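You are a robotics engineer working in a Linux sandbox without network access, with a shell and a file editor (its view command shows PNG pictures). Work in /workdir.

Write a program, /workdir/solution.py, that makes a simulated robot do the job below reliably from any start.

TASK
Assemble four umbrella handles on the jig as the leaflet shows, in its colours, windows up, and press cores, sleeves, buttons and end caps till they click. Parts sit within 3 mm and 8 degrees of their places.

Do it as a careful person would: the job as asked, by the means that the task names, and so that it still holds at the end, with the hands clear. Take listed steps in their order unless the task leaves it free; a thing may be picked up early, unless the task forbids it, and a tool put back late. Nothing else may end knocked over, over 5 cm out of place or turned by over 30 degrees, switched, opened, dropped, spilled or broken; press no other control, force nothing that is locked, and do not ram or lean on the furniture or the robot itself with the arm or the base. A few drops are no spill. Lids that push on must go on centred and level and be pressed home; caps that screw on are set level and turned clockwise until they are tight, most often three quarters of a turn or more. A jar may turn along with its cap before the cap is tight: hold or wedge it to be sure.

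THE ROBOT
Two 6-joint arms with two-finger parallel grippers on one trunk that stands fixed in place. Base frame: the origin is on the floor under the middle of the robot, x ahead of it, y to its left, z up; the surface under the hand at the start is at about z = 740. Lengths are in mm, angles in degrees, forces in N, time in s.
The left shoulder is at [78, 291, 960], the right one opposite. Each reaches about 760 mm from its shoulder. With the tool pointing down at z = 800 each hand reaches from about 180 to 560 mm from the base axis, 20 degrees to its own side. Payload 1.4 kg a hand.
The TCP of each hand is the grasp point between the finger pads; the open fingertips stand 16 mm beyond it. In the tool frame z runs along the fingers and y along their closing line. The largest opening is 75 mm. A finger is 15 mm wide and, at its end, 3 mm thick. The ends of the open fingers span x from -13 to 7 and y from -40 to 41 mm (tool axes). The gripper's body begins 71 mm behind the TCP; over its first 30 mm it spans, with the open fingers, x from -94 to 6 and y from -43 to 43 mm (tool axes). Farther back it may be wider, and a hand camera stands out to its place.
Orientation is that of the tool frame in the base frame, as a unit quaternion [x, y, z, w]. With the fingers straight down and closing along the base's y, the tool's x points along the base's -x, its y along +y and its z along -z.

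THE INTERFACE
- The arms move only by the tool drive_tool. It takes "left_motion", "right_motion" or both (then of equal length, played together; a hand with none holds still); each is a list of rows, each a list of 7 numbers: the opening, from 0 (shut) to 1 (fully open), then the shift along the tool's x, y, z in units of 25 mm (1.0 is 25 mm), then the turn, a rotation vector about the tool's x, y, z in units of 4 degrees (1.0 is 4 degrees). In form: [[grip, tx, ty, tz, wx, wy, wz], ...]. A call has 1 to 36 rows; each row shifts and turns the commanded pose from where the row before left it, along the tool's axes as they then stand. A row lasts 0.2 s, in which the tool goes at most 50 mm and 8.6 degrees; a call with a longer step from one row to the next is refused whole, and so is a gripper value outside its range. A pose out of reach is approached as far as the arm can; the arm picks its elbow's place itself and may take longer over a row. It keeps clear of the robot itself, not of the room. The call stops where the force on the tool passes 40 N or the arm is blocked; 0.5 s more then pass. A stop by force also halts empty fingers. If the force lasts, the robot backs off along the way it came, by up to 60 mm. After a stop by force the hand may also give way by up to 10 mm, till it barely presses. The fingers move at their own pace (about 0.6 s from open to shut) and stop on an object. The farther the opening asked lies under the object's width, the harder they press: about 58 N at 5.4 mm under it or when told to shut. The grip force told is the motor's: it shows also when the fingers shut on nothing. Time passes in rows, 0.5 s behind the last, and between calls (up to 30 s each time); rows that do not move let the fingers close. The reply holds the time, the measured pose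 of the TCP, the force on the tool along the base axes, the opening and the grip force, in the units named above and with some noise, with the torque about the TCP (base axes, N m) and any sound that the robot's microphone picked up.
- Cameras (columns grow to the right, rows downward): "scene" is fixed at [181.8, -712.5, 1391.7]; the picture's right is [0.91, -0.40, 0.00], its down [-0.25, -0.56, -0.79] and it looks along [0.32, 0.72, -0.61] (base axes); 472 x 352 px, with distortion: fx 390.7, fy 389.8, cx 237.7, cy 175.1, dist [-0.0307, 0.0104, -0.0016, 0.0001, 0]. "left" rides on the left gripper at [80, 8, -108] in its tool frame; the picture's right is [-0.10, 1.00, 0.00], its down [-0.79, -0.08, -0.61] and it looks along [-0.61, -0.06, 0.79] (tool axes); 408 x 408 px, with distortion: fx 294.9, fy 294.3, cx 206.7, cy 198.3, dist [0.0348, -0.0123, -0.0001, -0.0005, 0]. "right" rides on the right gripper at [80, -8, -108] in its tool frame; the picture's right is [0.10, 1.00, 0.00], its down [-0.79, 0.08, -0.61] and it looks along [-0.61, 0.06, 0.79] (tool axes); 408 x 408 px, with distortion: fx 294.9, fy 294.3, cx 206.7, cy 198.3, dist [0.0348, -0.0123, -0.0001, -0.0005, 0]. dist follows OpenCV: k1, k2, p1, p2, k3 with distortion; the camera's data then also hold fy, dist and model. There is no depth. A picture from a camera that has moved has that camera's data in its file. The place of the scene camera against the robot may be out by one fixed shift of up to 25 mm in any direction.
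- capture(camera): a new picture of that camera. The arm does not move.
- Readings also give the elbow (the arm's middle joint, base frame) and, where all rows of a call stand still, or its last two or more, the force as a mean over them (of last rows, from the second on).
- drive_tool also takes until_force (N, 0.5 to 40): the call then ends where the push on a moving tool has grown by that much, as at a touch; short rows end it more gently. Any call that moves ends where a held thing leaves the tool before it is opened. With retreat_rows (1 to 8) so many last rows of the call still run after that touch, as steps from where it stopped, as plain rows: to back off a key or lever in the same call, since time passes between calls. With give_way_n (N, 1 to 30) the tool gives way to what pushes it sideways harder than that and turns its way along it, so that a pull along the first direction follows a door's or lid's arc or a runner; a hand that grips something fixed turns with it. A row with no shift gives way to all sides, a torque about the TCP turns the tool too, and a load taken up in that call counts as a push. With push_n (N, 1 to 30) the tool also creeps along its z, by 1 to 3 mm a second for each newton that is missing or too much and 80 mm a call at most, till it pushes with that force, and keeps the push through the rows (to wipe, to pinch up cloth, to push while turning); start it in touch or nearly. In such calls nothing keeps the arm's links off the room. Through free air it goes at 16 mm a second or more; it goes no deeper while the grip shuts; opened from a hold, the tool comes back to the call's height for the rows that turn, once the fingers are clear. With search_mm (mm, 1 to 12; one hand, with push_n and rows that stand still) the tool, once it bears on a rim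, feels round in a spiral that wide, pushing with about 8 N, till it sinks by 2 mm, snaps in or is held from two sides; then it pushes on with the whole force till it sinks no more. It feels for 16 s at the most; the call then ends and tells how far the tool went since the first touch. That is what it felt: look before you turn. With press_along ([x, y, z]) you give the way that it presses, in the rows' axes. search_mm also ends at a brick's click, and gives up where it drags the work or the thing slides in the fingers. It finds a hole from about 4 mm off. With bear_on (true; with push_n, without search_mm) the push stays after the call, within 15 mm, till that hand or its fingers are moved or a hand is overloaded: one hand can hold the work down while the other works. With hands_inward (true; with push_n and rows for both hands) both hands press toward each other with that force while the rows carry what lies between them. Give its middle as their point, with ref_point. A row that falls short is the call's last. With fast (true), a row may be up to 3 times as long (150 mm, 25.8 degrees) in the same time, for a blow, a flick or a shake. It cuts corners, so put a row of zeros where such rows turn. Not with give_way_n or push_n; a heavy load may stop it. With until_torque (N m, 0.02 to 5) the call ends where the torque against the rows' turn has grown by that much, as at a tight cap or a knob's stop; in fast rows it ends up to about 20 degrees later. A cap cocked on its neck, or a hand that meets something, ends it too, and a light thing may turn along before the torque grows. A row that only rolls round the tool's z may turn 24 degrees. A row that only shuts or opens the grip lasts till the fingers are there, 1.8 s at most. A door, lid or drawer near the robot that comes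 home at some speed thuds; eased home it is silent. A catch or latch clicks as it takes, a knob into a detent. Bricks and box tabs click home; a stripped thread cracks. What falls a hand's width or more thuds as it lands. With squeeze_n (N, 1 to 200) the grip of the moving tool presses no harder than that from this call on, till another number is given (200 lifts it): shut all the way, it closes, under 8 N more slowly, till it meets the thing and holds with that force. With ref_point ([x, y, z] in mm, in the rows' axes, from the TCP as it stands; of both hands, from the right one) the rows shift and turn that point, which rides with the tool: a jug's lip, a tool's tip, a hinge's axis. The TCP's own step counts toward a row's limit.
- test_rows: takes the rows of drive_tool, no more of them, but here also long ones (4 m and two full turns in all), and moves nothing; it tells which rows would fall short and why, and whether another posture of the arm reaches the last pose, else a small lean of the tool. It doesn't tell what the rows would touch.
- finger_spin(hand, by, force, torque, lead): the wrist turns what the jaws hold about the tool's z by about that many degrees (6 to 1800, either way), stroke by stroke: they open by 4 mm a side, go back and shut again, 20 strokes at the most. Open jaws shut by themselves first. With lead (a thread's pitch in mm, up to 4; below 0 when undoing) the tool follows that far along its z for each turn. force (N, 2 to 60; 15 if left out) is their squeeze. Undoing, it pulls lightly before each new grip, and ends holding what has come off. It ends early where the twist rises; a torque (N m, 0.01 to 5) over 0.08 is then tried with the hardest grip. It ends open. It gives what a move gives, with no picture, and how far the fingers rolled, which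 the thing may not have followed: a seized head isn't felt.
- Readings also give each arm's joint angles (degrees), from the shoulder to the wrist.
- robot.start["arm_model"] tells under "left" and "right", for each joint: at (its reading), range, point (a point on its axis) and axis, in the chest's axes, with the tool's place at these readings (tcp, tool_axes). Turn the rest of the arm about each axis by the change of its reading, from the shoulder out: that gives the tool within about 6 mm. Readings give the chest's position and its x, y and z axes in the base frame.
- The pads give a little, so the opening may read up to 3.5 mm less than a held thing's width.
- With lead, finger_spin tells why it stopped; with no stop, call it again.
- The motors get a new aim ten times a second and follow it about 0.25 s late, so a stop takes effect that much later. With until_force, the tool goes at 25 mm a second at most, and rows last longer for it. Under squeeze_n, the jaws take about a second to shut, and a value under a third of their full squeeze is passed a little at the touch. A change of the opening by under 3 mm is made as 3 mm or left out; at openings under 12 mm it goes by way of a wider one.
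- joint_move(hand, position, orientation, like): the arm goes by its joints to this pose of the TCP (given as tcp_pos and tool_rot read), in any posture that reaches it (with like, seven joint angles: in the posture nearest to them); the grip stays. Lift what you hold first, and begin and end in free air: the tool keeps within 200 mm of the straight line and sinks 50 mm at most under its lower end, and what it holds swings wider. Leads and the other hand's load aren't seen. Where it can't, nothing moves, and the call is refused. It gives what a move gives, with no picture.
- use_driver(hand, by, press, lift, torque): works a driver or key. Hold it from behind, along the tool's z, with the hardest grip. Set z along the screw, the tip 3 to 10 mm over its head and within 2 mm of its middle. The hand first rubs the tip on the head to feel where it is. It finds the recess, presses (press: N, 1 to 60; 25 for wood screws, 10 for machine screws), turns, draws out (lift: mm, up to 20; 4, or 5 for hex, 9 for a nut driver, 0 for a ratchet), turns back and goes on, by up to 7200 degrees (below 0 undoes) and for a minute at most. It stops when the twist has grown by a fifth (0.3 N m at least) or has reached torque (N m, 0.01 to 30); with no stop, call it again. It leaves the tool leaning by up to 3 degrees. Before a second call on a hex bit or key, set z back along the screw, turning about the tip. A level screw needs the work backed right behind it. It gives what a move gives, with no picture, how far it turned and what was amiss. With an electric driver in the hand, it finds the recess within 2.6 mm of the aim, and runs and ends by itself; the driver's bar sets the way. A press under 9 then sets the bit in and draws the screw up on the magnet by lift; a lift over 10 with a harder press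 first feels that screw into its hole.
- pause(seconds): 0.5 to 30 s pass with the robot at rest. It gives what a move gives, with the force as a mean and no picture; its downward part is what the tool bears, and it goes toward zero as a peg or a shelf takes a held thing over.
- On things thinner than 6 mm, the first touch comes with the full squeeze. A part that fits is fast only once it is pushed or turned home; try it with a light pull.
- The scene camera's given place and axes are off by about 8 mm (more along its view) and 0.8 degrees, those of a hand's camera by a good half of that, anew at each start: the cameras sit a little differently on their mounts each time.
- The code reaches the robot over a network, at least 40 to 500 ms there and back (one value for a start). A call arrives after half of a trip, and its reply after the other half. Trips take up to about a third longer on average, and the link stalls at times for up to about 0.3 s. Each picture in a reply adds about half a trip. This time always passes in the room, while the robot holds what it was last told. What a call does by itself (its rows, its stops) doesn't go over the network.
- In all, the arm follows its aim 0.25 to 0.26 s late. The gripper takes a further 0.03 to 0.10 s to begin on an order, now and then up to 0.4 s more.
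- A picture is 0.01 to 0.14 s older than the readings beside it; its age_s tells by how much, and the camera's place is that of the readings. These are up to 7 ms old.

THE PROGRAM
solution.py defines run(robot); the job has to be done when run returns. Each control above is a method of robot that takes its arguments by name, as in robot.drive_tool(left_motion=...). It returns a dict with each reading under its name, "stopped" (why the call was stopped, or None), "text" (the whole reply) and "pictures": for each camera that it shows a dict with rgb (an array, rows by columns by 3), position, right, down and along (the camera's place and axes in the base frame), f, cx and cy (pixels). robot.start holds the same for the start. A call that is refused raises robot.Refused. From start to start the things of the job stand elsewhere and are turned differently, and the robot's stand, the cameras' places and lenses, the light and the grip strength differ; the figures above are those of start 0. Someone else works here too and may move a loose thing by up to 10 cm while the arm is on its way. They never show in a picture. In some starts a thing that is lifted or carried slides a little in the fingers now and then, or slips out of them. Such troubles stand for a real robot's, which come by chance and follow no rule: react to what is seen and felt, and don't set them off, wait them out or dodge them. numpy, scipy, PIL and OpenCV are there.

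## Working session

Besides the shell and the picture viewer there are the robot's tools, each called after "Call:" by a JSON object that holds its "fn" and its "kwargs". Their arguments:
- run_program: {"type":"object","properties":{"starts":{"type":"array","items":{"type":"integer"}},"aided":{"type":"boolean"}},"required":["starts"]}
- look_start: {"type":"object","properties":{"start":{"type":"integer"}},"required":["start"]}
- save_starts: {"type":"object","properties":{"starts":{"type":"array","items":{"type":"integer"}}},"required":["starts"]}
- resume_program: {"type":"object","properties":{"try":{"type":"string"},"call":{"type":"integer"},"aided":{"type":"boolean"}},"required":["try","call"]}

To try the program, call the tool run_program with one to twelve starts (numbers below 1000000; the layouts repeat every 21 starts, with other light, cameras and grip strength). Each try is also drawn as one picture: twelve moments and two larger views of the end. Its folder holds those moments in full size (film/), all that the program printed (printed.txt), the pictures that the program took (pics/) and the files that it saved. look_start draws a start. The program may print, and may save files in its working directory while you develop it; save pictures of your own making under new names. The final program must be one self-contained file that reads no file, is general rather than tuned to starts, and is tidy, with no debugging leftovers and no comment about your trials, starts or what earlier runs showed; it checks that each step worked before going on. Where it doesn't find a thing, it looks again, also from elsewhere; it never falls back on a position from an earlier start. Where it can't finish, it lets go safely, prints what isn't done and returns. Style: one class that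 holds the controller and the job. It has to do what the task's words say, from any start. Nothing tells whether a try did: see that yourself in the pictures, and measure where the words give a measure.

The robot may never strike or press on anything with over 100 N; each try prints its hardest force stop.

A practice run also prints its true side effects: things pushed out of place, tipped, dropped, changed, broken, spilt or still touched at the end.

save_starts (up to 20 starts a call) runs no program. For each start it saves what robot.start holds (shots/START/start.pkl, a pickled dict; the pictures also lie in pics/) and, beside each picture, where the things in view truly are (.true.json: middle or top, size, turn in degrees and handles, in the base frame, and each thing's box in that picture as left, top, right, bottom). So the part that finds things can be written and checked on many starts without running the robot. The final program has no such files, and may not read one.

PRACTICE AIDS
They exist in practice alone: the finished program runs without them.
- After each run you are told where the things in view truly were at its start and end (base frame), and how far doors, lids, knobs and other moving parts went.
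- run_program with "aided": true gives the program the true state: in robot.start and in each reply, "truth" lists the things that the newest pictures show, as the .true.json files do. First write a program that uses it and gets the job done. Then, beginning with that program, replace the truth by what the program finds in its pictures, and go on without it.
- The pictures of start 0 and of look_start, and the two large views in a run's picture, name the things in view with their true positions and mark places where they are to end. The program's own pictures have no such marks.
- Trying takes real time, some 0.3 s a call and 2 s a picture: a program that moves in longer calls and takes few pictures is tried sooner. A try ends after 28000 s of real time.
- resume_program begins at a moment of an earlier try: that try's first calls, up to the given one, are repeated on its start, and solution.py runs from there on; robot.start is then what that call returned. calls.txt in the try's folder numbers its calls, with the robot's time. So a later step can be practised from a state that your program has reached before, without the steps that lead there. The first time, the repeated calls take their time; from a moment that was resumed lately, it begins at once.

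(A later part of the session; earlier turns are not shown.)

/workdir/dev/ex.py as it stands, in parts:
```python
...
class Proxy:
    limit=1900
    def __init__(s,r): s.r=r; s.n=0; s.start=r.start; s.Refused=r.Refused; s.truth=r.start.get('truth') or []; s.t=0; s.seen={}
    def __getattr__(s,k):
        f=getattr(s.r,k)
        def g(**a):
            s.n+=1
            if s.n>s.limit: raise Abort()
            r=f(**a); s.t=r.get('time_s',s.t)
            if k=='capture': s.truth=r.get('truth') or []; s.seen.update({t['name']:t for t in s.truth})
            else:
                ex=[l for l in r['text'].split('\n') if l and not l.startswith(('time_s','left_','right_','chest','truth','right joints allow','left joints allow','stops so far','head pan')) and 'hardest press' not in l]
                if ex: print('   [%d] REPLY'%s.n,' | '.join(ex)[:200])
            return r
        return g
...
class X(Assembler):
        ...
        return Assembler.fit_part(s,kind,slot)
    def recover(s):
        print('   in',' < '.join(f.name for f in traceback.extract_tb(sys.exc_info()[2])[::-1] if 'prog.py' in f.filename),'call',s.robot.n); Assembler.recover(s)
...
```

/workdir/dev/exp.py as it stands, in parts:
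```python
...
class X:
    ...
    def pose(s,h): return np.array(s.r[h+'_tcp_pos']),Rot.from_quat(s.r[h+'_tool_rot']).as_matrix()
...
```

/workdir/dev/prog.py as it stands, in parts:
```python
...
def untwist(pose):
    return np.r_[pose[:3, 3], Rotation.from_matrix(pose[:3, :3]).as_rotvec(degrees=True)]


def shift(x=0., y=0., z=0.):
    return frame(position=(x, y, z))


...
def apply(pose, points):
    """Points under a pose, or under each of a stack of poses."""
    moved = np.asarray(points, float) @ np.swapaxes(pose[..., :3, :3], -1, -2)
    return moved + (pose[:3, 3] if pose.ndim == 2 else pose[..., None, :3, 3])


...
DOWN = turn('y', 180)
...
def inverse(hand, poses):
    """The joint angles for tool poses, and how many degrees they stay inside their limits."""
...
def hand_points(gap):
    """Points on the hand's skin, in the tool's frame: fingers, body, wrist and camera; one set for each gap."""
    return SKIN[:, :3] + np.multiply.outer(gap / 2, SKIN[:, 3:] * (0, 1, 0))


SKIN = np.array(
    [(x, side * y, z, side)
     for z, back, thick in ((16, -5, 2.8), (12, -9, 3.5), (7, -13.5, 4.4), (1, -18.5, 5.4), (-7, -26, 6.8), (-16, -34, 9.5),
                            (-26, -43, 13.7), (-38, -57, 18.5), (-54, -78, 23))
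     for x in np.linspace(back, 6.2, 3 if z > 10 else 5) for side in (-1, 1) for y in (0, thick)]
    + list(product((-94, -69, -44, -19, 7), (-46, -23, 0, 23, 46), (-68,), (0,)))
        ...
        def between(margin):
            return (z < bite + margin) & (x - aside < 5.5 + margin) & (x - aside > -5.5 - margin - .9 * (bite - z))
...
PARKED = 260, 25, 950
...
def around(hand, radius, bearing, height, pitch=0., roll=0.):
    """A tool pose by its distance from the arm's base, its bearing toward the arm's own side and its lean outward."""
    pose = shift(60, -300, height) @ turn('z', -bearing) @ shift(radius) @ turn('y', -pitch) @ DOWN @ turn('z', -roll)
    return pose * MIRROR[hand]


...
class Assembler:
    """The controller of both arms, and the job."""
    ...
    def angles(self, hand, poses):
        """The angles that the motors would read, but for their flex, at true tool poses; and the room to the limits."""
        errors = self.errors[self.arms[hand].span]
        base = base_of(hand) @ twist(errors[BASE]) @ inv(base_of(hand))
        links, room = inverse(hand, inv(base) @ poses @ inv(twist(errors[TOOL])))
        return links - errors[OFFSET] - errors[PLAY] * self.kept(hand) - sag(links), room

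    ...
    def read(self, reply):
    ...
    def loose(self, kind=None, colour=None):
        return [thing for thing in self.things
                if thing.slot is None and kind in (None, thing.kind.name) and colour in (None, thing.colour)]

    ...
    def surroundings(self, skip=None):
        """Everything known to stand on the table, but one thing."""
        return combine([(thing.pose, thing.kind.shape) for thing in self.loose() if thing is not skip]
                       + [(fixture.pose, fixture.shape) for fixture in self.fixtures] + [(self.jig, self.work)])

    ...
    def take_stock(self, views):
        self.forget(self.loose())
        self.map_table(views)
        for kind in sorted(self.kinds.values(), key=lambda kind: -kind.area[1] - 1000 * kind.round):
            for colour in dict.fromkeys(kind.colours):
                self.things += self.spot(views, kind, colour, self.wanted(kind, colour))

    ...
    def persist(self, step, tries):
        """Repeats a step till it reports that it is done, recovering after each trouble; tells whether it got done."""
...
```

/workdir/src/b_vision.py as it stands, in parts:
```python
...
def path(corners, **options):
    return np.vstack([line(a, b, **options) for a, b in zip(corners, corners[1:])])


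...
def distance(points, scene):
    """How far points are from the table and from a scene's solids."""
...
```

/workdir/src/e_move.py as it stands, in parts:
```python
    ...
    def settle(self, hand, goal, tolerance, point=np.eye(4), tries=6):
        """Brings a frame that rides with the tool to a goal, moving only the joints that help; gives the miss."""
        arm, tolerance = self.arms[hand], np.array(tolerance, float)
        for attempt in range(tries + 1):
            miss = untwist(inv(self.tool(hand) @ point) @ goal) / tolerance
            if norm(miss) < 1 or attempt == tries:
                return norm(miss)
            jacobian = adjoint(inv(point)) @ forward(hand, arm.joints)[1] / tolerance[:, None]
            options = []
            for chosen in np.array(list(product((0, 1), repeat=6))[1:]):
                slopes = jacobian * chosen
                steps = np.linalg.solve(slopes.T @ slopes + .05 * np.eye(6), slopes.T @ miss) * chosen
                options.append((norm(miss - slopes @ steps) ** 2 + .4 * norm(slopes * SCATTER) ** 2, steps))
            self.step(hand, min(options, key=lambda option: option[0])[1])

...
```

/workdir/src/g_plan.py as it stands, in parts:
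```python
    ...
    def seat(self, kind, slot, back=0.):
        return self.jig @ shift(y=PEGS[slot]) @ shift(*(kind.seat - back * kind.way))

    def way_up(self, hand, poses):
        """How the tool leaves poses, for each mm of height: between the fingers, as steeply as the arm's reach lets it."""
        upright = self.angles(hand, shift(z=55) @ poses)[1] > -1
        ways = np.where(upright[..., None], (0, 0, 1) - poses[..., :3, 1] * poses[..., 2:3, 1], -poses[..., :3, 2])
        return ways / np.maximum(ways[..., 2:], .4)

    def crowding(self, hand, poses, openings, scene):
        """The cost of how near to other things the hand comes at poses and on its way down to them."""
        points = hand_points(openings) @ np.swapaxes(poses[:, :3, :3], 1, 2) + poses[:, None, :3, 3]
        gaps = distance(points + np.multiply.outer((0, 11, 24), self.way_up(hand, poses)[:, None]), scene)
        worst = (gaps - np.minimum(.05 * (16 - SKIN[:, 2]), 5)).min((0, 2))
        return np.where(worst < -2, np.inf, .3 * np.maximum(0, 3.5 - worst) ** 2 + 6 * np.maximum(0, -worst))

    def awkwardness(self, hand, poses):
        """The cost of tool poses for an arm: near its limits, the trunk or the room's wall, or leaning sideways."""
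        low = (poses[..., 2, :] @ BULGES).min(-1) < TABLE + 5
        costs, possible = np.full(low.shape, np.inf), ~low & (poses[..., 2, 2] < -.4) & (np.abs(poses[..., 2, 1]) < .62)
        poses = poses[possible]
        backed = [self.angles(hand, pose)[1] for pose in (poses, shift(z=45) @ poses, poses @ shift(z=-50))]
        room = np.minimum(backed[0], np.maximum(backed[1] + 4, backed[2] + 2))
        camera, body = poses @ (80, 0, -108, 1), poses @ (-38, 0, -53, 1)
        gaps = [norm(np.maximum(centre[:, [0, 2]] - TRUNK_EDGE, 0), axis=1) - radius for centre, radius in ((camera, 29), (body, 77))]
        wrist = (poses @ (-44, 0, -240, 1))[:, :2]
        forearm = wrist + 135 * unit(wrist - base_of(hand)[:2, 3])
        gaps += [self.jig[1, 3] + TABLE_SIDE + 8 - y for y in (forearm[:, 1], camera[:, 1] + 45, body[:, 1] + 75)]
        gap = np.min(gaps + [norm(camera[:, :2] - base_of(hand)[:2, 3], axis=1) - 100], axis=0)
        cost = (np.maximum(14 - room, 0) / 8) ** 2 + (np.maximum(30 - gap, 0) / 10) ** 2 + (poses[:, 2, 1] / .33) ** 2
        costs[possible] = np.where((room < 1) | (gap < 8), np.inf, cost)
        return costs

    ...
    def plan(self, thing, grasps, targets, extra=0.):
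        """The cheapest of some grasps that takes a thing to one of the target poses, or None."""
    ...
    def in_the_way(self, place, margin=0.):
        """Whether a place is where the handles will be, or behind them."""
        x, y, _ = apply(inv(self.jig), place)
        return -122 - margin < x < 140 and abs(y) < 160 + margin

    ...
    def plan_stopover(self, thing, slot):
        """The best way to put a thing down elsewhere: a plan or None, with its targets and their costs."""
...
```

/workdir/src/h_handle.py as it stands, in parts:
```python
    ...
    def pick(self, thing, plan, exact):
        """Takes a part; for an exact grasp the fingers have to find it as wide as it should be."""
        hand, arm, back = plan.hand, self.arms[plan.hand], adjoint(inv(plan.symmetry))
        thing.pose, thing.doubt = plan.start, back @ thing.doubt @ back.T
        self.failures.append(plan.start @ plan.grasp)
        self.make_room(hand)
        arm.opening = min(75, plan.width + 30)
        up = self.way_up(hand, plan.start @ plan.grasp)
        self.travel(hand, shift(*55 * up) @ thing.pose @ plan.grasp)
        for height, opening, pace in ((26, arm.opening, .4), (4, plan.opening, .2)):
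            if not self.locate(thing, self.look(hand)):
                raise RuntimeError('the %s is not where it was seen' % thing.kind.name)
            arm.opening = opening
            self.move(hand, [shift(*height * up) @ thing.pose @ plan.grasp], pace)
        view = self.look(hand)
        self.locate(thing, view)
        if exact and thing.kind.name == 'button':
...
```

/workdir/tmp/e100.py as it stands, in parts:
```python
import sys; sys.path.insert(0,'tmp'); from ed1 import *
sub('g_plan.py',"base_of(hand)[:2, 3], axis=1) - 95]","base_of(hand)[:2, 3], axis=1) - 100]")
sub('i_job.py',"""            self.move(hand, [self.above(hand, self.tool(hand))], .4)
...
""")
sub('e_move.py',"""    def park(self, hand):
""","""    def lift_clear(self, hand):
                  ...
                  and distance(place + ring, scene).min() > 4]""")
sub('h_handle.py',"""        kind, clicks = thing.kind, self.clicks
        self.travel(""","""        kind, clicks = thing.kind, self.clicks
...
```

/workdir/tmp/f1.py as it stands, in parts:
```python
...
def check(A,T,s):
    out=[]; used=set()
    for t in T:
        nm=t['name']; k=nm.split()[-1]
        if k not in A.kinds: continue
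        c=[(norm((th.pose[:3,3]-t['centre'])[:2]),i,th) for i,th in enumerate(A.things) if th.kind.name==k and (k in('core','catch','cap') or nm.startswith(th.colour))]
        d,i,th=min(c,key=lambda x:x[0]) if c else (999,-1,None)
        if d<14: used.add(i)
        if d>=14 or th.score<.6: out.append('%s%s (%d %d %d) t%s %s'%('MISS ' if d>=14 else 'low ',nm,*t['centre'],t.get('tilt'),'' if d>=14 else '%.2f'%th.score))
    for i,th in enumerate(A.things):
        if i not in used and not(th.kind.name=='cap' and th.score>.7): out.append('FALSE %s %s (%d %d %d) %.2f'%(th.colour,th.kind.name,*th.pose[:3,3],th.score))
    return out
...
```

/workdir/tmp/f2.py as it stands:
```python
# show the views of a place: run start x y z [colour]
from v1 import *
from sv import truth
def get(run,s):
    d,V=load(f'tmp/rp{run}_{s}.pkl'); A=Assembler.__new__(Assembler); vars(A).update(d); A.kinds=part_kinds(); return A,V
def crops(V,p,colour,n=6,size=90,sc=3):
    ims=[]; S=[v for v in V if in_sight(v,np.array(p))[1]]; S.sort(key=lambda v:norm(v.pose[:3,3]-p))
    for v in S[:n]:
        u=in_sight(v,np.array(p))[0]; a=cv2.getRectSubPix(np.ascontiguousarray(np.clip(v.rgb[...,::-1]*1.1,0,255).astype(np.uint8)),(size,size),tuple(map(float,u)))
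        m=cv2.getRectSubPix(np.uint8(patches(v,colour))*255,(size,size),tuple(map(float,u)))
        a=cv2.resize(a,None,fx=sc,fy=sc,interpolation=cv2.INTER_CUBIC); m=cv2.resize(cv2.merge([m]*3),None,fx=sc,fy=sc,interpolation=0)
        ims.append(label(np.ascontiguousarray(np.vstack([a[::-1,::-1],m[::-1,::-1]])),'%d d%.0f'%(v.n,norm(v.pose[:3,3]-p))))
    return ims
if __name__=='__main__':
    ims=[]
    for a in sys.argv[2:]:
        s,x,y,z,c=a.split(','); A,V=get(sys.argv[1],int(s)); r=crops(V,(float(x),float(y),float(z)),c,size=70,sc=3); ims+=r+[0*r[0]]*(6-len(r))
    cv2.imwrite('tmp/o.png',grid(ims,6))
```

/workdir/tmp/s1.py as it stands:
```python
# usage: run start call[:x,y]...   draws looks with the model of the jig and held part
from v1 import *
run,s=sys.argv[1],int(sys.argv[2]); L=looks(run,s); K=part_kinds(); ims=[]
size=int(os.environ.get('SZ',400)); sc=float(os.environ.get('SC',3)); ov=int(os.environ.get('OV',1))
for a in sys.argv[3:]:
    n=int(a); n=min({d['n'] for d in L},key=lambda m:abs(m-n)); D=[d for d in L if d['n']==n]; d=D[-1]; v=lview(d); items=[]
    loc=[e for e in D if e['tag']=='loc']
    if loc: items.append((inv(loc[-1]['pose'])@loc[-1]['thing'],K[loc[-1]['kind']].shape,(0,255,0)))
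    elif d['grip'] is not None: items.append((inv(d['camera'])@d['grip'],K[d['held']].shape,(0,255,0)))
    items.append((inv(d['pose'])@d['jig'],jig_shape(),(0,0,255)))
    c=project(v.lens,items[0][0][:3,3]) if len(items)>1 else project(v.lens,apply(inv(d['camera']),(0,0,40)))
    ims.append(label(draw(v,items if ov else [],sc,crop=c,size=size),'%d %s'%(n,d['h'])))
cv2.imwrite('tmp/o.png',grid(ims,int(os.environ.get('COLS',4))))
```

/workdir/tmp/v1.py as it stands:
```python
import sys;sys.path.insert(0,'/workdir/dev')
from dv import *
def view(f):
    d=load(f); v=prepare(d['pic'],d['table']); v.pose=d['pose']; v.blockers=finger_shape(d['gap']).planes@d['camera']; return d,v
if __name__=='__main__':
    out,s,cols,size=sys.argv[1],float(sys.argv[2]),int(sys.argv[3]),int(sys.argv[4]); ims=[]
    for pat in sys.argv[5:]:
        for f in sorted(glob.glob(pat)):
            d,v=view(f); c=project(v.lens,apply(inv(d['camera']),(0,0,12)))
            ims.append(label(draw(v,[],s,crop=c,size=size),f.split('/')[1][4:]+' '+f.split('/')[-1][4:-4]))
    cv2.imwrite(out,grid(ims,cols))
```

```bash
cd /workdir && awk '/^== button 3/{c++} c>=1' runs/025_start27/out.txt | grep -v "jig\[" | cut -c1-170 | head -60
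```

```text
== button 3  call 1145 t 1624 cpu 71 MB 295
  inspect[1145+5] yellow button (242 -349 745) yaw -149 tilt 2 s0.91 -> (243 -348 744) yaw -154 tilt 0 s0.82 | true yellow button (256 -351 744) yaw -152.0 tilt 0
  pick[1150] right cost 3.8 w 11.2 open 25.2 [ 1.2  0.  16.7  0.   5.   0. ] tool [-2.  5. 26.]
   locate[1152] button Q 0.85 [ 1.24 -2.96 -0.76 -0.62 -1.27  3.05]  | true yellow button (256 -351 744) yaw -152.0 tilt 0
   locate[1154] button Q 0.88 [ 0.44  0.54 -0.03  0.47  0.83  0.18]  | true yellow button (256 -351 744) yaw -152.0 tilt 0
   locate[1156] button Q 0.85 [-0.7   0.66  0.59  0.06  0.84 -0.06]  | true yellow button (256 -351 744) yaw -152.0 tilt 0
   floor 0.94
   settle 0.95 in 6
   grip[1166] gap 10.4 Q 0.84 [-0.8  -0.02 -1.29  0.01  1.43  0.03] 
  mount[1166]
   grip[1168] gap 10.4 Q 0.79 [-1.43 -0.05 -0.46 -0.06 -0.31  0.07] 
   grip[1170] gap 10.4 Q 0.69 [-1.64 -0.01  0.    0.03  0.03 -0.02] 
   slide 5.2 (-6.4 -0.1) r[-0.3 -0.2 -0.2] -> 1.0 (0.1 2.6) r[ 0.1 -0.9 -0.5]
   touch -2.98
   slide 4.0 (-1.4 2.6) r[ 0.1 -0.9 -0.5] -> 23.3 (7.2 7.1) r[ 0.9 -2.4 -0.5]
   grip[1175] gap 10.4 Q 0.63 [-0.03 -0.   -0.03  0.01 -0.01  0.05] 
   settle 45.10 in 4
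   grip[1180] gap 10.4 Q 0.87 [-0.02 -0.01 -0.03  0.04  0.2  -0.05] 
   settle 11.09 in 4
   slide 5.1 (5.0 2.3) r[-0.3  1.7  0.2] -> 5.2 (5.2 5.0) r[0.5 1.7 0.7]
   nudge (2.2, 1.3) 4.8 (4.8 7.0) r[1.7 2.2 1.2]
   grip[1188] gap 10.4 Q 0.48 [-0.06  0.02 -0.03  0.05  0.   -0.03] 
   settle 3.52 in 4
   slide 8.2 (-0.4 -1.4) r[-0.3 -0.6  0.4] -> 5.8 (3.8 0.7) r[ 0.3 -1.5  0.6]
   nudge (2.2, 1.3) 5.9 (6.1 -2.9) r[ 0.7 -1.1 -0.2]
   grip[1196] gap 10.3 Q 0.76 [-0.02 -0.06 -0.03 -0.1   0.05  0.2 ] 
   settle 0.51 in 3
   slide 6.2 (-2.9 -2.1) r[ 0.8  0.5 -0.3] -> 6.0 (-2.5 -0.8) r[ 1.5  0.7 -0.6]
   nudge (2.2, 1.3) 3.7 (-0.3 -2.2) r[ 2.1  1.1 -1.1]
   grip[1203] gap 10.3 Q 0.68 [-0.01 -0.05 -0.03 -0.07 -0.04  0.14] 
   settle 1.37 in 4
   slide 5.4 (-2.0 -2.2) r[ 1.7  1.3 -0.5] -> 3.5 (-0.3 -0.8) r[ 2.7  1.4 -0.9]
   nudge (2.2, 1.3) 3.7 (0.9 -2.3) r[ 2.9  1.7 -1.3]
   grip[1211] gap 10.3 Q 0.75 [-0.08 -0.07 -0.05 -0.09 -0.05  0.17] 
   settle 1.03 in 4
   slide 5.4 (-2.1 -1.5) r[ 1.6  1.  -0.1] -> 3.5 (-1.2 -1.9) r[ 1.8  0.9 -0.3]
   nudge (2.2, 1.3) 2.9 (0.4 -2.5) r[ 2.2  1.2 -0.8]
   grip[1219] gap 10.3 Q 0.71 [-0.05 -0.07 -0.04 -0.07 -0.13  0.2 ] 
   settle 2.41 in 4
   slide 6.6 (-0.7 0.2) r[ 1.2  0.8 -1. ] -> 2.9 (-0.6 0.8) r[ 1.2  0.9 -0.9]
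   nudge (2.2, 1.3) 2.7 (1.7 -0.1) r[ 1.4  0.9 -1.3]
   grip[1227] gap 10.3 Q 0.76 [ 0.02 -0.08 -0.01 -0.05  0.06  0.18] 
   settle 3.21 in 4
   slide 6.1 (-1.1 -2.5) r[0.7 0.7 0.1] -> 5.2 (1.2 -2.3) r[0.8 0.2 0.1]
   nudge (2.2, 1.3) 5.2 (1.1 -4.4) r[ 0.8  0.5 -0.2]
   grip[1235] gap 10.3 Q 0.69 [-0.02 -0.06 -0.03 -0.09 -0.    0.19] 
   settle 4.16 in 4
   slide 3.9 (-1.4 -2.0) r[-1.1  0.4  0.1] -> 3.4 (0.2 -1.0) r[-0.9  0.2  0. ]
   nudge (2.2, 1.3) 3.9 (1.5 -2.2) r[-0.7  0.5 -0.3]
   grip[1243] gap 10.3 Q 0.74 [-0.01 -0.03 -0.02 -0.1   0.06  0.16] 
   settle 3.99 in 4
   slide 5.9 (0.5 0.0) r[0.2 1.  0.3] -> 4.5 (1.0 0.4) r[0.3 0.9 0.2]
   nudge (2.2, 1.3) 3.8 (1.1 -1.8) r[ 0.2  1.3 -0.2]
   grip[1251] gap 10.3 Q 0.46 [-0.06  0.08 -0.03  0.   -0.03 -0.12] 
   settle 5.52 in 4
   slide 4.6 (0.3 1.4) r[1.  1.3 0.1] -> 4.7 (1.6 2.4) r[1.1 1.1 0. ]
   nudge (2.2, 1.3) 3.9 (1.2 -1.5) r[ 1.1  1.8 -0.5]
   grip[1259] gap 10.3 Q 0.73 [-0.05 -0.07 -0.04 -0.12 -0.04  0.24] 
   settle 2.34 in 4
   slide 3.7 (-2.5 -0.8) r[0.7 1.2 0.3] -> 3.5 (-1.2 0.2) r[0.8 0.9 0.3]
```

```bash
cd /workdir && sed -n '/FIND_ALL/,$p' runs/025_start31/out.txt | grep -v -E "jig\[|^      |   in " | cut -c1-190 | head -36; echo; sed -n '/FIND_ALL/,$p' runs/025_start36/out.txt | grep -v -E "jig\[|^      |   in " | cut -c1-190 | head -40
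```

```text
FIND_ALL True
== clear  call 82 t 170 cpu 19 MB 295
  inspect[82+4] beige catch (552 -9 753) yaw 158 tilt 2 s0.65 -> (554 -11 751) yaw 167 tilt 2 s0.51 | true beige catch (553 0 753) yaw 157.0 tilt 0
  stage? beige catch (554 -11 751) yaw 167 tilt 2 s0.51 direct None
  pick[86] right cost 15.9 w 26.4 open 40.4 [  -2.3    8.9   17.   -10.1  -46.1 -158.3] tool [ 30. -12.   3.]
   locate[89] catch Q 0.26 [-10.89  12.02  -1.18   2.59   2.31   2.17]  | true beige catch (553 0 753) yaw 157.0 tilt 0
   locate[91] catch Q 0.04 [ 3.08  3.88 11.94 -0.51  0.3  -1.18]  | true beige catch (553 0 753) yaw 157.0 tilt 0
Trying again: the catch is not where it was seen
== clear  call 93 t 225 cpu 74 MB 295
  inspect[93+5] beige catch (558 -28 763) yaw 168 tilt 5 s0.51 -> (552 -8 753) yaw 156 tilt 2 s0.63 | true beige catch (553 0 753) yaw 157.0 tilt 0
  stage? beige catch (552 -8 753) yaw 156 tilt 2 s0.63 direct None
  pick[98] right cost 24.5 w 26.3 open 40.3 [  -3.1    8.4   17.2   -9.   -45.2 -146.5] tool [ 30. -12.   3.]
   locate[101] catch Q 0.12 [-7.91  5.98  1.09  0.83  0.8   0.92]  | true beige catch (553 0 753) yaw 157.0 tilt 0
Trying again: the catch is not where it was seen
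== clear  call 103 t 287 cpu 127 MB 295
  inspect[103+5] beige catch (557 -16 755) yaw 157 tilt 3 s0.63 -> (552 -9 752) yaw 157 tilt 1 s0.59 | true beige catch (553 0 753) yaw 157.0 tilt 0
  stage? beige catch (552 -9 752) yaw 157 tilt 1 s0.59 direct None
  pick[108] right cost 40.3 w 27.4 open 41.4 [  -3.3    6.9   14.5   -8.3  -43.3 -147.7] tool [ 30. -12.   3.]
   locate[111] catch Q 0.15 [-14.57  10.66  -1.77   0.11  -1.23  -0.39]  | true beige catch (553 0 753) yaw 157.0 tilt 0
Trying again: the catch is not where it was seen
== clear  call 113 t 347 cpu 181 MB 295
  inspect[113+5] beige catch (561 -25 750) yaw 156 tilt 2 s0.59 -> (552 -9 753) yaw 154 tilt 1 s0.62 | true beige catch (553 0 753) yaw 157.0 tilt 0
  stage? beige catch (552 -9 753) yaw 154 tilt 1 s0.62 direct None
  pick[118] right cost 44.5 w 24.1 open 32.1 [  -2.8    3.6   16.7  -19.4  -31.5 -147. ] tool [ 20. -18.   3.]
   locate[121] catch Q 0.14 [-18.07   8.33   5.11  -0.21  -2.13   2.37]  | true beige catch (553 0 753) yaw 157.0 tilt 0
Trying again: the catch is not where it was seen
== clear  call 123 t 410 cpu 232 MB 295
  inspect[123+4] beige catch (564 -24 758) yaw 157 tilt 4 s0.62 -> (555 -7 753) yaw 154 tilt 2 s0.57 | true beige catch (553 0 753) yaw 157.0 tilt 0
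  stage? beige catch (555 -7 753) yaw 154 tilt 2 s0.57 direct None
  pick[127] left cost 17.8 w 26.2 open 34.2 [  -0.3   -4.6   12.8  -32.6   21.  -153.2] tool [-20. -18.  -3.]
   locate[130] catch Q 0.10 [  0.68 -15.82  -1.7    0.26   0.6   -0.62]  | true beige catch (553 0 753) yaw 157.0 tilt 0
Trying again: the catch is not where it was seen
== clear  call 132 t 466 cpu 281 MB 295
  inspect[132+13] beige catch (561 7 751) yaw 153 tilt 1 s0.57 -> (557 2 750) yaw 162 tilt 3 s0.52 | true beige catch (553 0 753) yaw 157.0 tilt 0
  stage? beige catch (557 2 750) yaw 162 tilt 3 s0.52 direct None
  pick[145] left cost 19.6 w 25.1 open 39.1 [   0.1   -5.7   16.3  -33.4   31.  -169.6] tool [-21. -16. -13.]

FIND_ALL True
== clear  call 73 t 139 cpu 18 MB 287
  inspect[73+4] black button (516 197 752) yaw 90 tilt 1 s0.79 -> (517 201 751) yaw 89 tilt 1 s0.87 | true black button (511 216 752) yaw 90.0 tilt 0
  stage? black button (517 201 751) yaw 89 tilt 1 s0.87 direct None
  pick[77] left cost 13.7 w 17.1 open 25.1 [ -2.6   9.1  13.4 -27.9 -43.7 -79.1] tool [  9. -48.   4.]
   locate[79] button Q 0.86 [ 2.59  1.33 -2.18  0.42 -2.98 -0.23]  | true black button (511 216 752) yaw 90.0 tilt 0
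   locate[81] button Q 0.87 [ 0.44 -0.36 -0.97  0.34 -0.71  0.96]  | true black button (511 216 752) yaw 90.0 tilt 0
   locate[83] button Q 0.83 [ 0.51  0.25 -2.27  0.35 -0.33  0.5 ]  | true black button (511 216 752) yaw 90.0 tilt 0
   [88] REPLY stopped in row 2 (left hand): the force on the tool passed its limit at 40 N (the readings are from after the stop); the commanded pose is now the measured one
Trying again: the arm met something on its way
== clear  call 90 t 202 cpu 44 MB 287
  inspect[90+6] black button (516 205 746) yaw 90 tilt 4 s0.87 -> (516 200 753) yaw 86 tilt 2 s0.85 | true black button (511 216 752) yaw 90.0 tilt 0
  stage? black button (516 200 753) yaw 86 tilt 2 s0.85 direct None
  pick[96] left cost 9.5 w 19.2 open 33.2 [ -6.8   9.5  10.9 -22.4 -45.3 -53.1] tool [ 13. -47.  28.]
   locate[98] button Q 0.58 [ 0.97  1.41 -3.34  1.69 -1.61 -1.06]  | true black button (511 216 752) yaw 90.0 tilt 0
   locate[100] button Q 0.60 [ 1.86 -0.25 -1.11  0.44 -0.84  0.39]  | true black button (511 216 752) yaw 90.0 tilt 0
   locate[102] button Q 0.64 [ 0.84  0.02 -0.74  0.44 -0.58  0.65]  | true black button (511 216 752) yaw 90.0 tilt 0
   settle 49.97 in 6
Trying again: the fingers do not get round the button
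== clear  call 110 t 254 cpu 68 MB 287
  inspect[110+4] black button (515 204 748) yaw 86 tilt 3 s0.85 -> (520 199 752) yaw 85 tilt 3 s0.69 | true black button (511 216 752) yaw 90.0 tilt 0
  stage? black button (520 199 752) yaw 85 tilt 3 s0.69 direct None
  pick[114] left cost 20.7 w 19.0 open 27.0 [ -6.9   9.9  10.6 -24.2 -46.5 -51.4] tool [ 13. -47.  28.]
   locate[116] button Q 0.60 [ 1.97  6.04 -2.28  0.28 -1.84 -0.12]  | true black button (511 216 752) yaw 90.0 tilt 0
   locate[118] button Q 0.61 [ 0.52 -0.74 -1.87  0.05 -1.1   1.12]  | true black button (511 216 752) yaw 90.0 tilt 0
   [119] REPLY stopped in row 9 (left hand): the force on the tool passed its limit at 40 N (the readings are from after the stop); the commanded pose is now the measured one
Trying again: the arm met something on its way
== clear  call 121 t 297 cpu 93 MB 287
  inspect[121+6] black button (515 202 748) yaw 86 tilt 3 s0.69 -> (519 199 752) yaw 82 tilt 2 s0.72 | true black button (511 216 752) yaw 90.0 tilt 0
  stage? black button (519 199 752) yaw 82 tilt 2 s0.72 direct None
  pick[127] left cost 21.2 w 15.5 open 23.5 [ -6.    4.6  14.6 -16.3  18.4 155. ] tool [  19.   -3. -120.]
   locate[129] button Q 0.82 [0.85 0.53 2.06 0.19 1.41 3.91]  | true black button (511 216 752) yaw 90.0 tilt 0
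   locate[131] button Q 0.84 [ 0.72  1.16  0.01 -0.3   1.46  0.42]  | true black button (511 216 752) yaw 90.0 tilt 0
   locate[133] button Q 0.85 [ 1.51 -0.61  0.5   0.23  1.08 -0.  ]  | true black button (511 216 752) yaw 90.0 tilt 0
   settle 48.89 in 6
Trying again: the fingers do not get round the button
== clear  call 141 t 354 cpu 119 MB 287
  inspect[141+4] black button (518 203 755) yaw 87 tilt 6 s0.72 -> (516 200 753) yaw 86 tilt 2 s0.74 | true black button (511 216 752) yaw 90.0 tilt 0
  stage? black button (516 200 753) yaw 86 tilt 2 s0.74 direct None
  pick[145] left cost 11.3 w 10.5 open 18.5 [  -2.     2.3   16.1   -8.4  -13.  -175. ] tool [  3. -13. -89.]
```

```bash
cd /workdir && SC=1.6 SZ=420 COLS=3 python tmp/s1.py 025 36 79 83 98 102 129 133; sed -n '/FIND_ALL/,$p' runs/025_start36/out.txt | grep -E "jig\[" | head -24 | cut -c1-100;  sed -n '/FIND_ALL/,$p' runs/025_start36/out.txt | grep -v -E "jig\[|^      |   in " | cut -c1-190 | sed -n 41,75p
```

```text
   jig[231] True Q 0.74 [-3.86  2.79 -1.56  1.02  0.12 -0.36]
   jig[234] True Q 0.73 [-3.09 -0.85 -2.12  0.14  0.52 -0.21]
   jig[236] True Q 0.73 [ 0.43  0.8   0.19  0.25 -0.12  0.02]
   jig[241] True Q 0.73 [-0.56 -0.25 -0.23 -0.01  0.09 -0.04]
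   jig[249] True Q 0.75 [-0.68 -0.13 -0.88  0.12  0.11 -0.03]
   jig[257] True Q 0.74 [ 0.01  0.17 -0.18  0.06  0.01  0.01]
   jig[262] True Q 0.73 [-0.06 -0.23  0.04  0.    0.   -0.03]
   jig[342] True Q 0.62 [-0.56 -1.28 -3.06  0.71  0.46 -0.22]
   jig[345] True Q 0.62 [-0.93  1.24 -1.67  0.28  0.3   0.06]
   jig[347] True Q 0.61 [-0.24  0.18 -0.37  0.04  0.05  0.05]
   jig[352] True Q 0.60 [ 0.17  0.66 -0.12  0.02  0.01  0.12]
   jig[406] True Q 0.66 [ 0.49  1.94  1.68  0.32 -0.    0.06]
   jig[409] True Q 0.61 [ 0.36 -1.05 -0.35 -0.09  0.14 -0.04]
   jig[411] True Q 0.62 [-0.01  0.02  0.04  0.01  0.03  0.03]
   jig[416] True Q 0.62 [-1.12  1.22 -0.09  0.01  0.03  0.16]
   jig[459] True Q 0.68 [ 0.68  1.95  0.97  0.08 -0.18  0.18]
   jig[462] True Q 0.66 [-0.21 -1.29 -1.05 -0.21  0.17 -0.02]
   jig[464] True Q 0.65 [-0.21 -0.16  0.16 -0.05  0.06  0.02]
   jig[469] True Q 0.64 [ 0.52  0.12  0.07  0.05 -0.03 -0.04]
   jig[503] True Q 0.71 [ 0.01  1.09  0.81  0.08 -0.09  0.16]
   jig[505] True Q 0.69 [-0.64 -0.86  0.59  0.05 -0.03 -0.11]
   jig[507] True Q 0.69 [-0.48  0.33 -0.65  0.08  0.04  0.02]
   jig[512] True Q 0.71 [ 0.53  0.07  0.3   0.04 -0.15  0.  ]
   jig[520] True Q 0.73 [-0.68  0.94 -0.76  0.07  0.16  0.11]
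   locate[147] button Q 0.60 [ 2.09 -0.8  -3.05 -0.42 -0.36  2.56]  | true black button (511 216 752) yaw 90.0 tilt 0
   locate[149] button Q 0.59 [ 0.08 -1.64  0.25 -0.83  0.65  1.71]  | true black button (511 216 752) yaw 90.0 tilt 0
   locate[151] button Q 0.54 [-0.12  0.51 -1.19 -0.63 -0.04 -0.34]  | true black button (511 216 752) yaw 90.0 tilt 0
   settle 54.72 in 6
Trying again: the fingers do not get round the button
== clear  call 159 t 406 cpu 144 MB 287
  inspect[159+4] black button (518 202 749) yaw 90 tilt 4 s0.74 -> (514 200 751) yaw 86 tilt 2 s0.73 | true black button (511 216 752) yaw 90.0 tilt 0
  stage? black button (514 200 751) yaw 86 tilt 2 s0.73 direct None
  pick[163] left cost 16.1 w 12.2 open 20.2 [ -2.1   2.8  15.6  -9.4  18.8 172.5] tool [  13.   -4. -100.]
   locate[165] button Q 0.78 [ 0.85 -4.36  3.19 -1.07  0.66  1.19]  | true black button (511 216 752) yaw 90.0 tilt 0
   locate[167] button Q 0.74 [ 1.49  0.89 -0.22 -0.68  0.31  0.45]  | true black button (511 216 752) yaw 90.0 tilt 0
   locate[169] button Q 0.70 [ 0.44 -0.01  1.66 -1.24 -1.19 -0.09]  | true black button (511 216 752) yaw 90.0 tilt 0
   settle 45.46 in 6
Trying again: the fingers do not get round the button
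== clear  call 177 t 454 cpu 167 MB 287
  inspect[177+4] black button (518 202 755) yaw 87 tilt 1 s0.73 -> (516 199 755) yaw 87 tilt 2 s0.94 | true black button (511 216 752) yaw 90.0 tilt 0
  stage? black button (516 199 755) yaw 87 tilt 2 s0.94 direct None
  pick[181] left cost 10.8 w 15.9 open 23.9 [ -9.4   5.3  11.8 -15.8 -41.8 -19.8] tool [ 17. -42.  63.]
   locate[183] button Q 0.66 [-0.37  2.57 -4.07  0.62 -1.08 -0.55]  | true black button (511 216 752) yaw 90.0 tilt 0
   locate[185] button Q 0.56 [ 2.21 -0.02 -1.6   1.05 -1.53  1.08]  | true black button (511 216 752) yaw 90.0 tilt 0
   locate[187] button Q 0.60 [ 0.42 -0.02 -0.47 -0.11 -0.42  0.21]  | true black button (511 216 752) yaw 90.0 tilt 0
   settle 48.71 in 6
Trying again: the fingers do not get round the button
== clear  call 195 t 501 cpu 190 MB 287
  inspect[195+4] black button (513 201 749) yaw 87 tilt 3 s0.94 -> (518 199 752) yaw 89 tilt 2 s0.70 | true black button (511 216 752) yaw 90.0 tilt 0
  stage? black button (518 199 752) yaw 89 tilt 2 s0.70 direct None
  pick[199] left cost 19.8 w 16.9 open 24.9 [ -1.6  10.   12.9 -33.9 -44.8 -88. ] tool [  5. -49.  -5.]
   locate[201] button Q 0.83 [ 4.11  2.39 -2.27 -1.3  -2.42 -1.93]  | true black button (511 216 752) yaw 90.0 tilt 0
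   locate[203] button Q 0.85 [ 1.22 -0.55 -2.27 -0.31 -1.15  0.37]  | true black button (511 216 752) yaw 90.0 tilt 0
   [204] REPLY stopped in row 7 (left hand): the force on the tool passed its limit at 47 N (the readings are from after the stop); the commanded pose is now the measured one
Trying again: the arm met something on its way
== core 0  call 206 t 542 cpu 212 MB 287
  inspect[206+7] black core (348 -123 763) yaw -2 tilt 1 s0.86 -> (348 -126 766) yaw -1 tilt 1 s0.88 | true sprung core (354 -113 767) yaw -178.0 tilt 90
  pick[213] left cost 0.2 w 33.2 open 47.2 [  2.9   0.    5.    0.  -24.    0. ] tool [ -1. -23.  -1.]
   locate[216] core Q 0.58 [ 0.48 -0.56  0.87  1.27 -0.18 -0.46]  | true sprung core (354 -113 767) yaw -178.0 tilt 90
```

View /workdir/tmp/o.png

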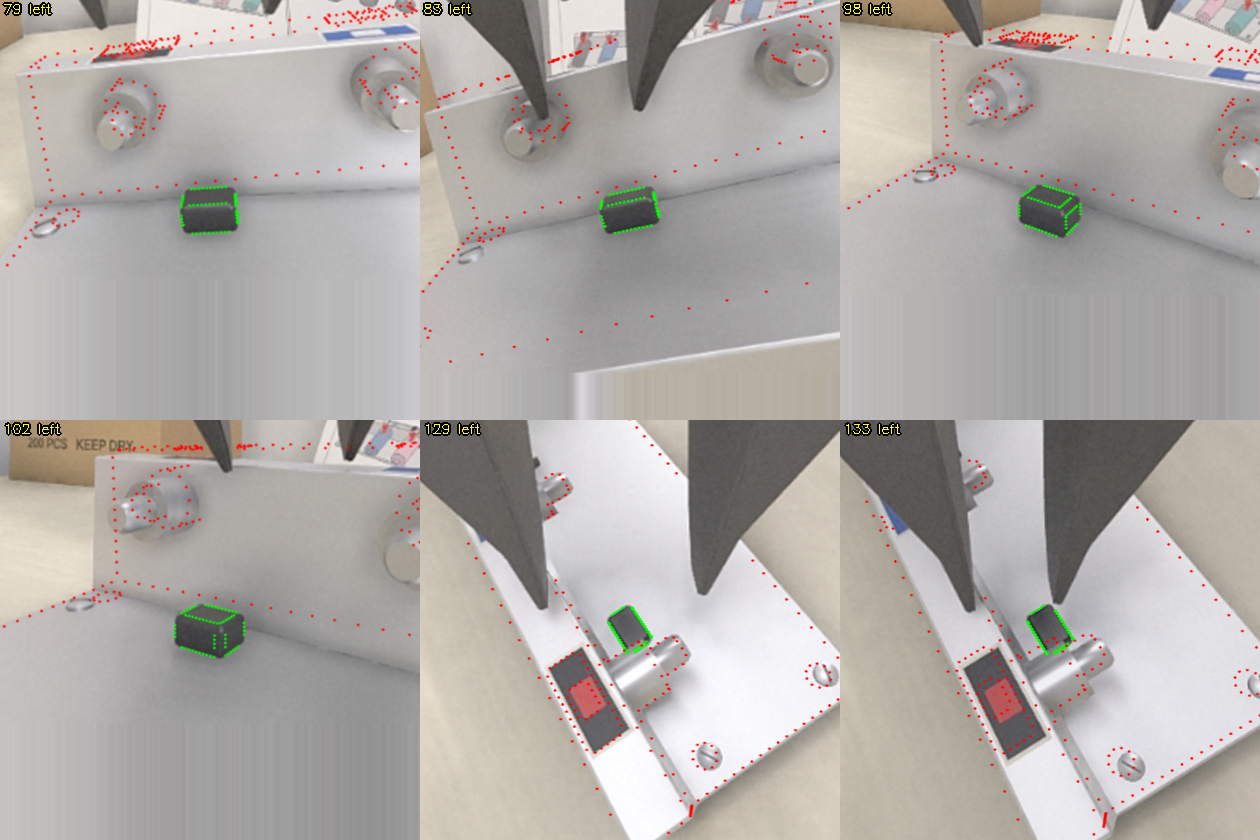

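```bash
cd /workdir && cat > tmp/e103.py <<'E'
import sys; sys.path.insert(0,'tmp'); from ed1 import *
between('g_plan.py',"    def way_up(","    def awkwardness(",'''    def way_up(self, hand, poses):
        """How the tool leaves poses, for each mm of height: between the fingers, steeply, and away from the jig's wall."""
        x, y, z = np.moveaxis(apply(inv(self.jig) @ shift(-8), poses[..., :3, 3]), -1, 0)
        side, closing, back = np.sign(x) * ((np.abs(x) < 55) & (np.abs(y) < 180) & (z < -5)), poses[..., :3, 1], -poses[..., :3, 2]
        ways, raised = np.multiply.outer(side, (.2, 0, 0)) + (0, 0, 1), poses.copy()
        ways -= closing * (closing * ways).sum(-1, keepdims=True)
        raised[..., :3, 3] += 55 * ways
        ways = np.where(((self.angles(hand, raised)[1] < -1) | (side * back[..., 0] > .2))[..., None], back, ways)
        return ways / np.maximum(ways[..., 2:], .4)

    def crowding(self, hand, poses, openings, scene):
        """The cost of how near to other things the hand comes at poses and on its way down to them."""
        points = hand_points(openings) @ np.swapaxes(poses[:, :3, :3], 1, 2) + poses[:, None, :3, 3]
        ways, worst = self.way_up(hand, poses)[:, None], np.full(len(poses), 9.)
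        for height in (0, 11, 24, 37, 50):
            free = worst >= -2
            if free.any():
                gaps = distance(points[free] + height * ways[free], scene) - np.minimum(.05 * (16 - SKIN[:, 2]), 5)
                worst[free] = np.minimum(worst[free], gaps.min(1))
        return np.where(worst < -2, np.inf, .3 * np.maximum(0, 3.5 - worst) ** 2 + 6 * np.maximum(0, -worst))

''')
sub('h_handle.py',"""        arm.opening = min(75, plan.width + 30)
        up = self.way_up(hand, plan.start @ plan.grasp)
""","""        up, wide = self.way_up(hand, plan.start @ plan.grasp), min(75, plan.width + 30)
        roomy = self.crowding(hand, (shift(*22 * up) @ plan.start @ plan.grasp)[None], wide, self.surroundings(thing))[0] < .5
        arm.opening = wide if roomy else plan.opening
""")
sub('e_move.py',"""            if norm(miss) < 1 or attempt == tries:""","""            if norm(miss) < 1 or attempt == tries or norm((miss * tolerance)[:3]) > 16:""")
sub('e_move.py','''moving only the joints that help; gives the miss."""''','''moving only the joints that help, unless it is held up; gives the miss."""''')
E
python tmp/e103.py && python build.py && cat > tmp/p7.py <<'E'
# plan every loose thing of the replayed surveys
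from f2 import *
for s in map(int,sys.argv[2:]):
    A,V=get(sys.argv[1],s); A.take_stock(V); out=[]
    for h,a in A.arms.items(): a.joints=a.command=inverse(h,around(h,*PARKED))[0]
    t0=time.time(); cnt={}
    for th in A.loose():
        k=th.kind; slot=k.colours.index(th.colour) if k.name in('sleeve','button') else cnt.get(k.name,0); cnt[k.name]=slot+1; t=time.time()
        blocked=not k.round and A.in_the_way(th.pose[:3,3])
        p=None if blocked else A.plan(th,k.fitting,A.seat(k,slot,k.short)[None]); r='%s%d %s'%(k.name[:3],slot,'%.0f'%p.cost if p else '-')
        if not(p and p.cost<4) and not k.round:
            q=A.plan_stopover(th,slot)[0]; r+='/%s'%('%.0f'%q.cost if q else 'NONE')
            if not q or q.cost>10: r+=' (%d %d %d)'%tuple(th.pose[:3,3])+(' tool%s way%s'%(np.round(untwist(q.start@q.grasp@DOWN)[3:]),A.way_up(q.hand,q.start@q.grasp)[:2]) if q else '')
        if not(p and p.cost<4): out.append(r)
    print(s,s%21,'%.0fs'%(time.time()-t0),'; '.join(out),flush=True)
E
(python tmp/p7.py 025 28 31 36 38 39 > tmp/o1.txt 2>&1 &) ; python tmp/p7.py 025 40 29 43 37 27 > tmp/o2.txt 2>&1; while pgrep -f p7.py >/dev/null; do sleep 2; done; cat tmp/o1.txt tmp/o2.txt
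```

```text
28 7 4s cor0 -; cat2 -/0; but1 13/7
31 10 19s cat3 -/24 (552 -1 752) tool[ 30. -12.   3.] way[-0.21 -0.59]; but0 -/0; but1 6/4
36 15 6s cor0 -; cor1 13; cat2 -/0; but0 -/0; but1 -/4; but2 -/8
38 17 8s cor0 5; cat3 -/0; but0 -/0; but1 -/4; but2 -/0; but3 -/5
39 18 17s cat3 -/0; but0 -/0; but3 -/16 (563 -64 743) tool[  0. -18.  -0.] way[ 0.2 -0. ]
40 19 4s cat0 -/0; cat3 -/5; but1 5/0; but2 -/0
29 8 3s cor0 6; cat0 -/0; cat2 -/2; but0 -/0
43 1 5s cor1 15; cat1 5/0; but0 -/4; but1 -/0; but2 -/5
37 16 4s cor0 5; cat0 -/0; cat2 -/0; cat3 -/0; but0 -/5; but1 -/0
27 6 6s sle3 11; cor0 6; cat1 -/0; cat2 5/0; but0 -/3; but1 5/1; but2 -/1
```

```bash
cd /workdir && python - <<'E'
s=open('/workdir/dev/ex.py').read()
s=s.replace("limit=1900","limit=1650")
s=s.replace("    def recover(s):","    def persist(s,step,tries): return Assembler.persist(s,step,min(tries,8))\n    def recover(s):")
open('/workdir/dev/ex.py','w').write(s)
E
cat solution.py; cat > tmp/ov.sh <<'E'
#!/bin/bash
for d in /workdir/runs/$1_start*; do s=${d##*start}; echo -n "## $s ($((s%21))): "; grep -E "^==|Trying|Not done|Stopped|ABORT|Trace|All four|STAGED|STOCK|NONE" $d/out.txt | awk '/^==/{printf "%s%s@%s ", substr($2,1,3), ($3=="call"?"":$3), ($3=="call"?$4:$5); next} /STAGED/{printf "S "; next} /STOCK/{printf "SURVEY "; next} /NONE/{printf "NONE "; next} {sub(/Trying again: the /,""); printf "[%s] ", substr($0,1,26)}'; echo; done
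E
chmod +x tmp/ov.sh
```

```text
import sys;sys.path.insert(0,'/workdir/dev')
from ex import *
def run(robot): go(robot)
```

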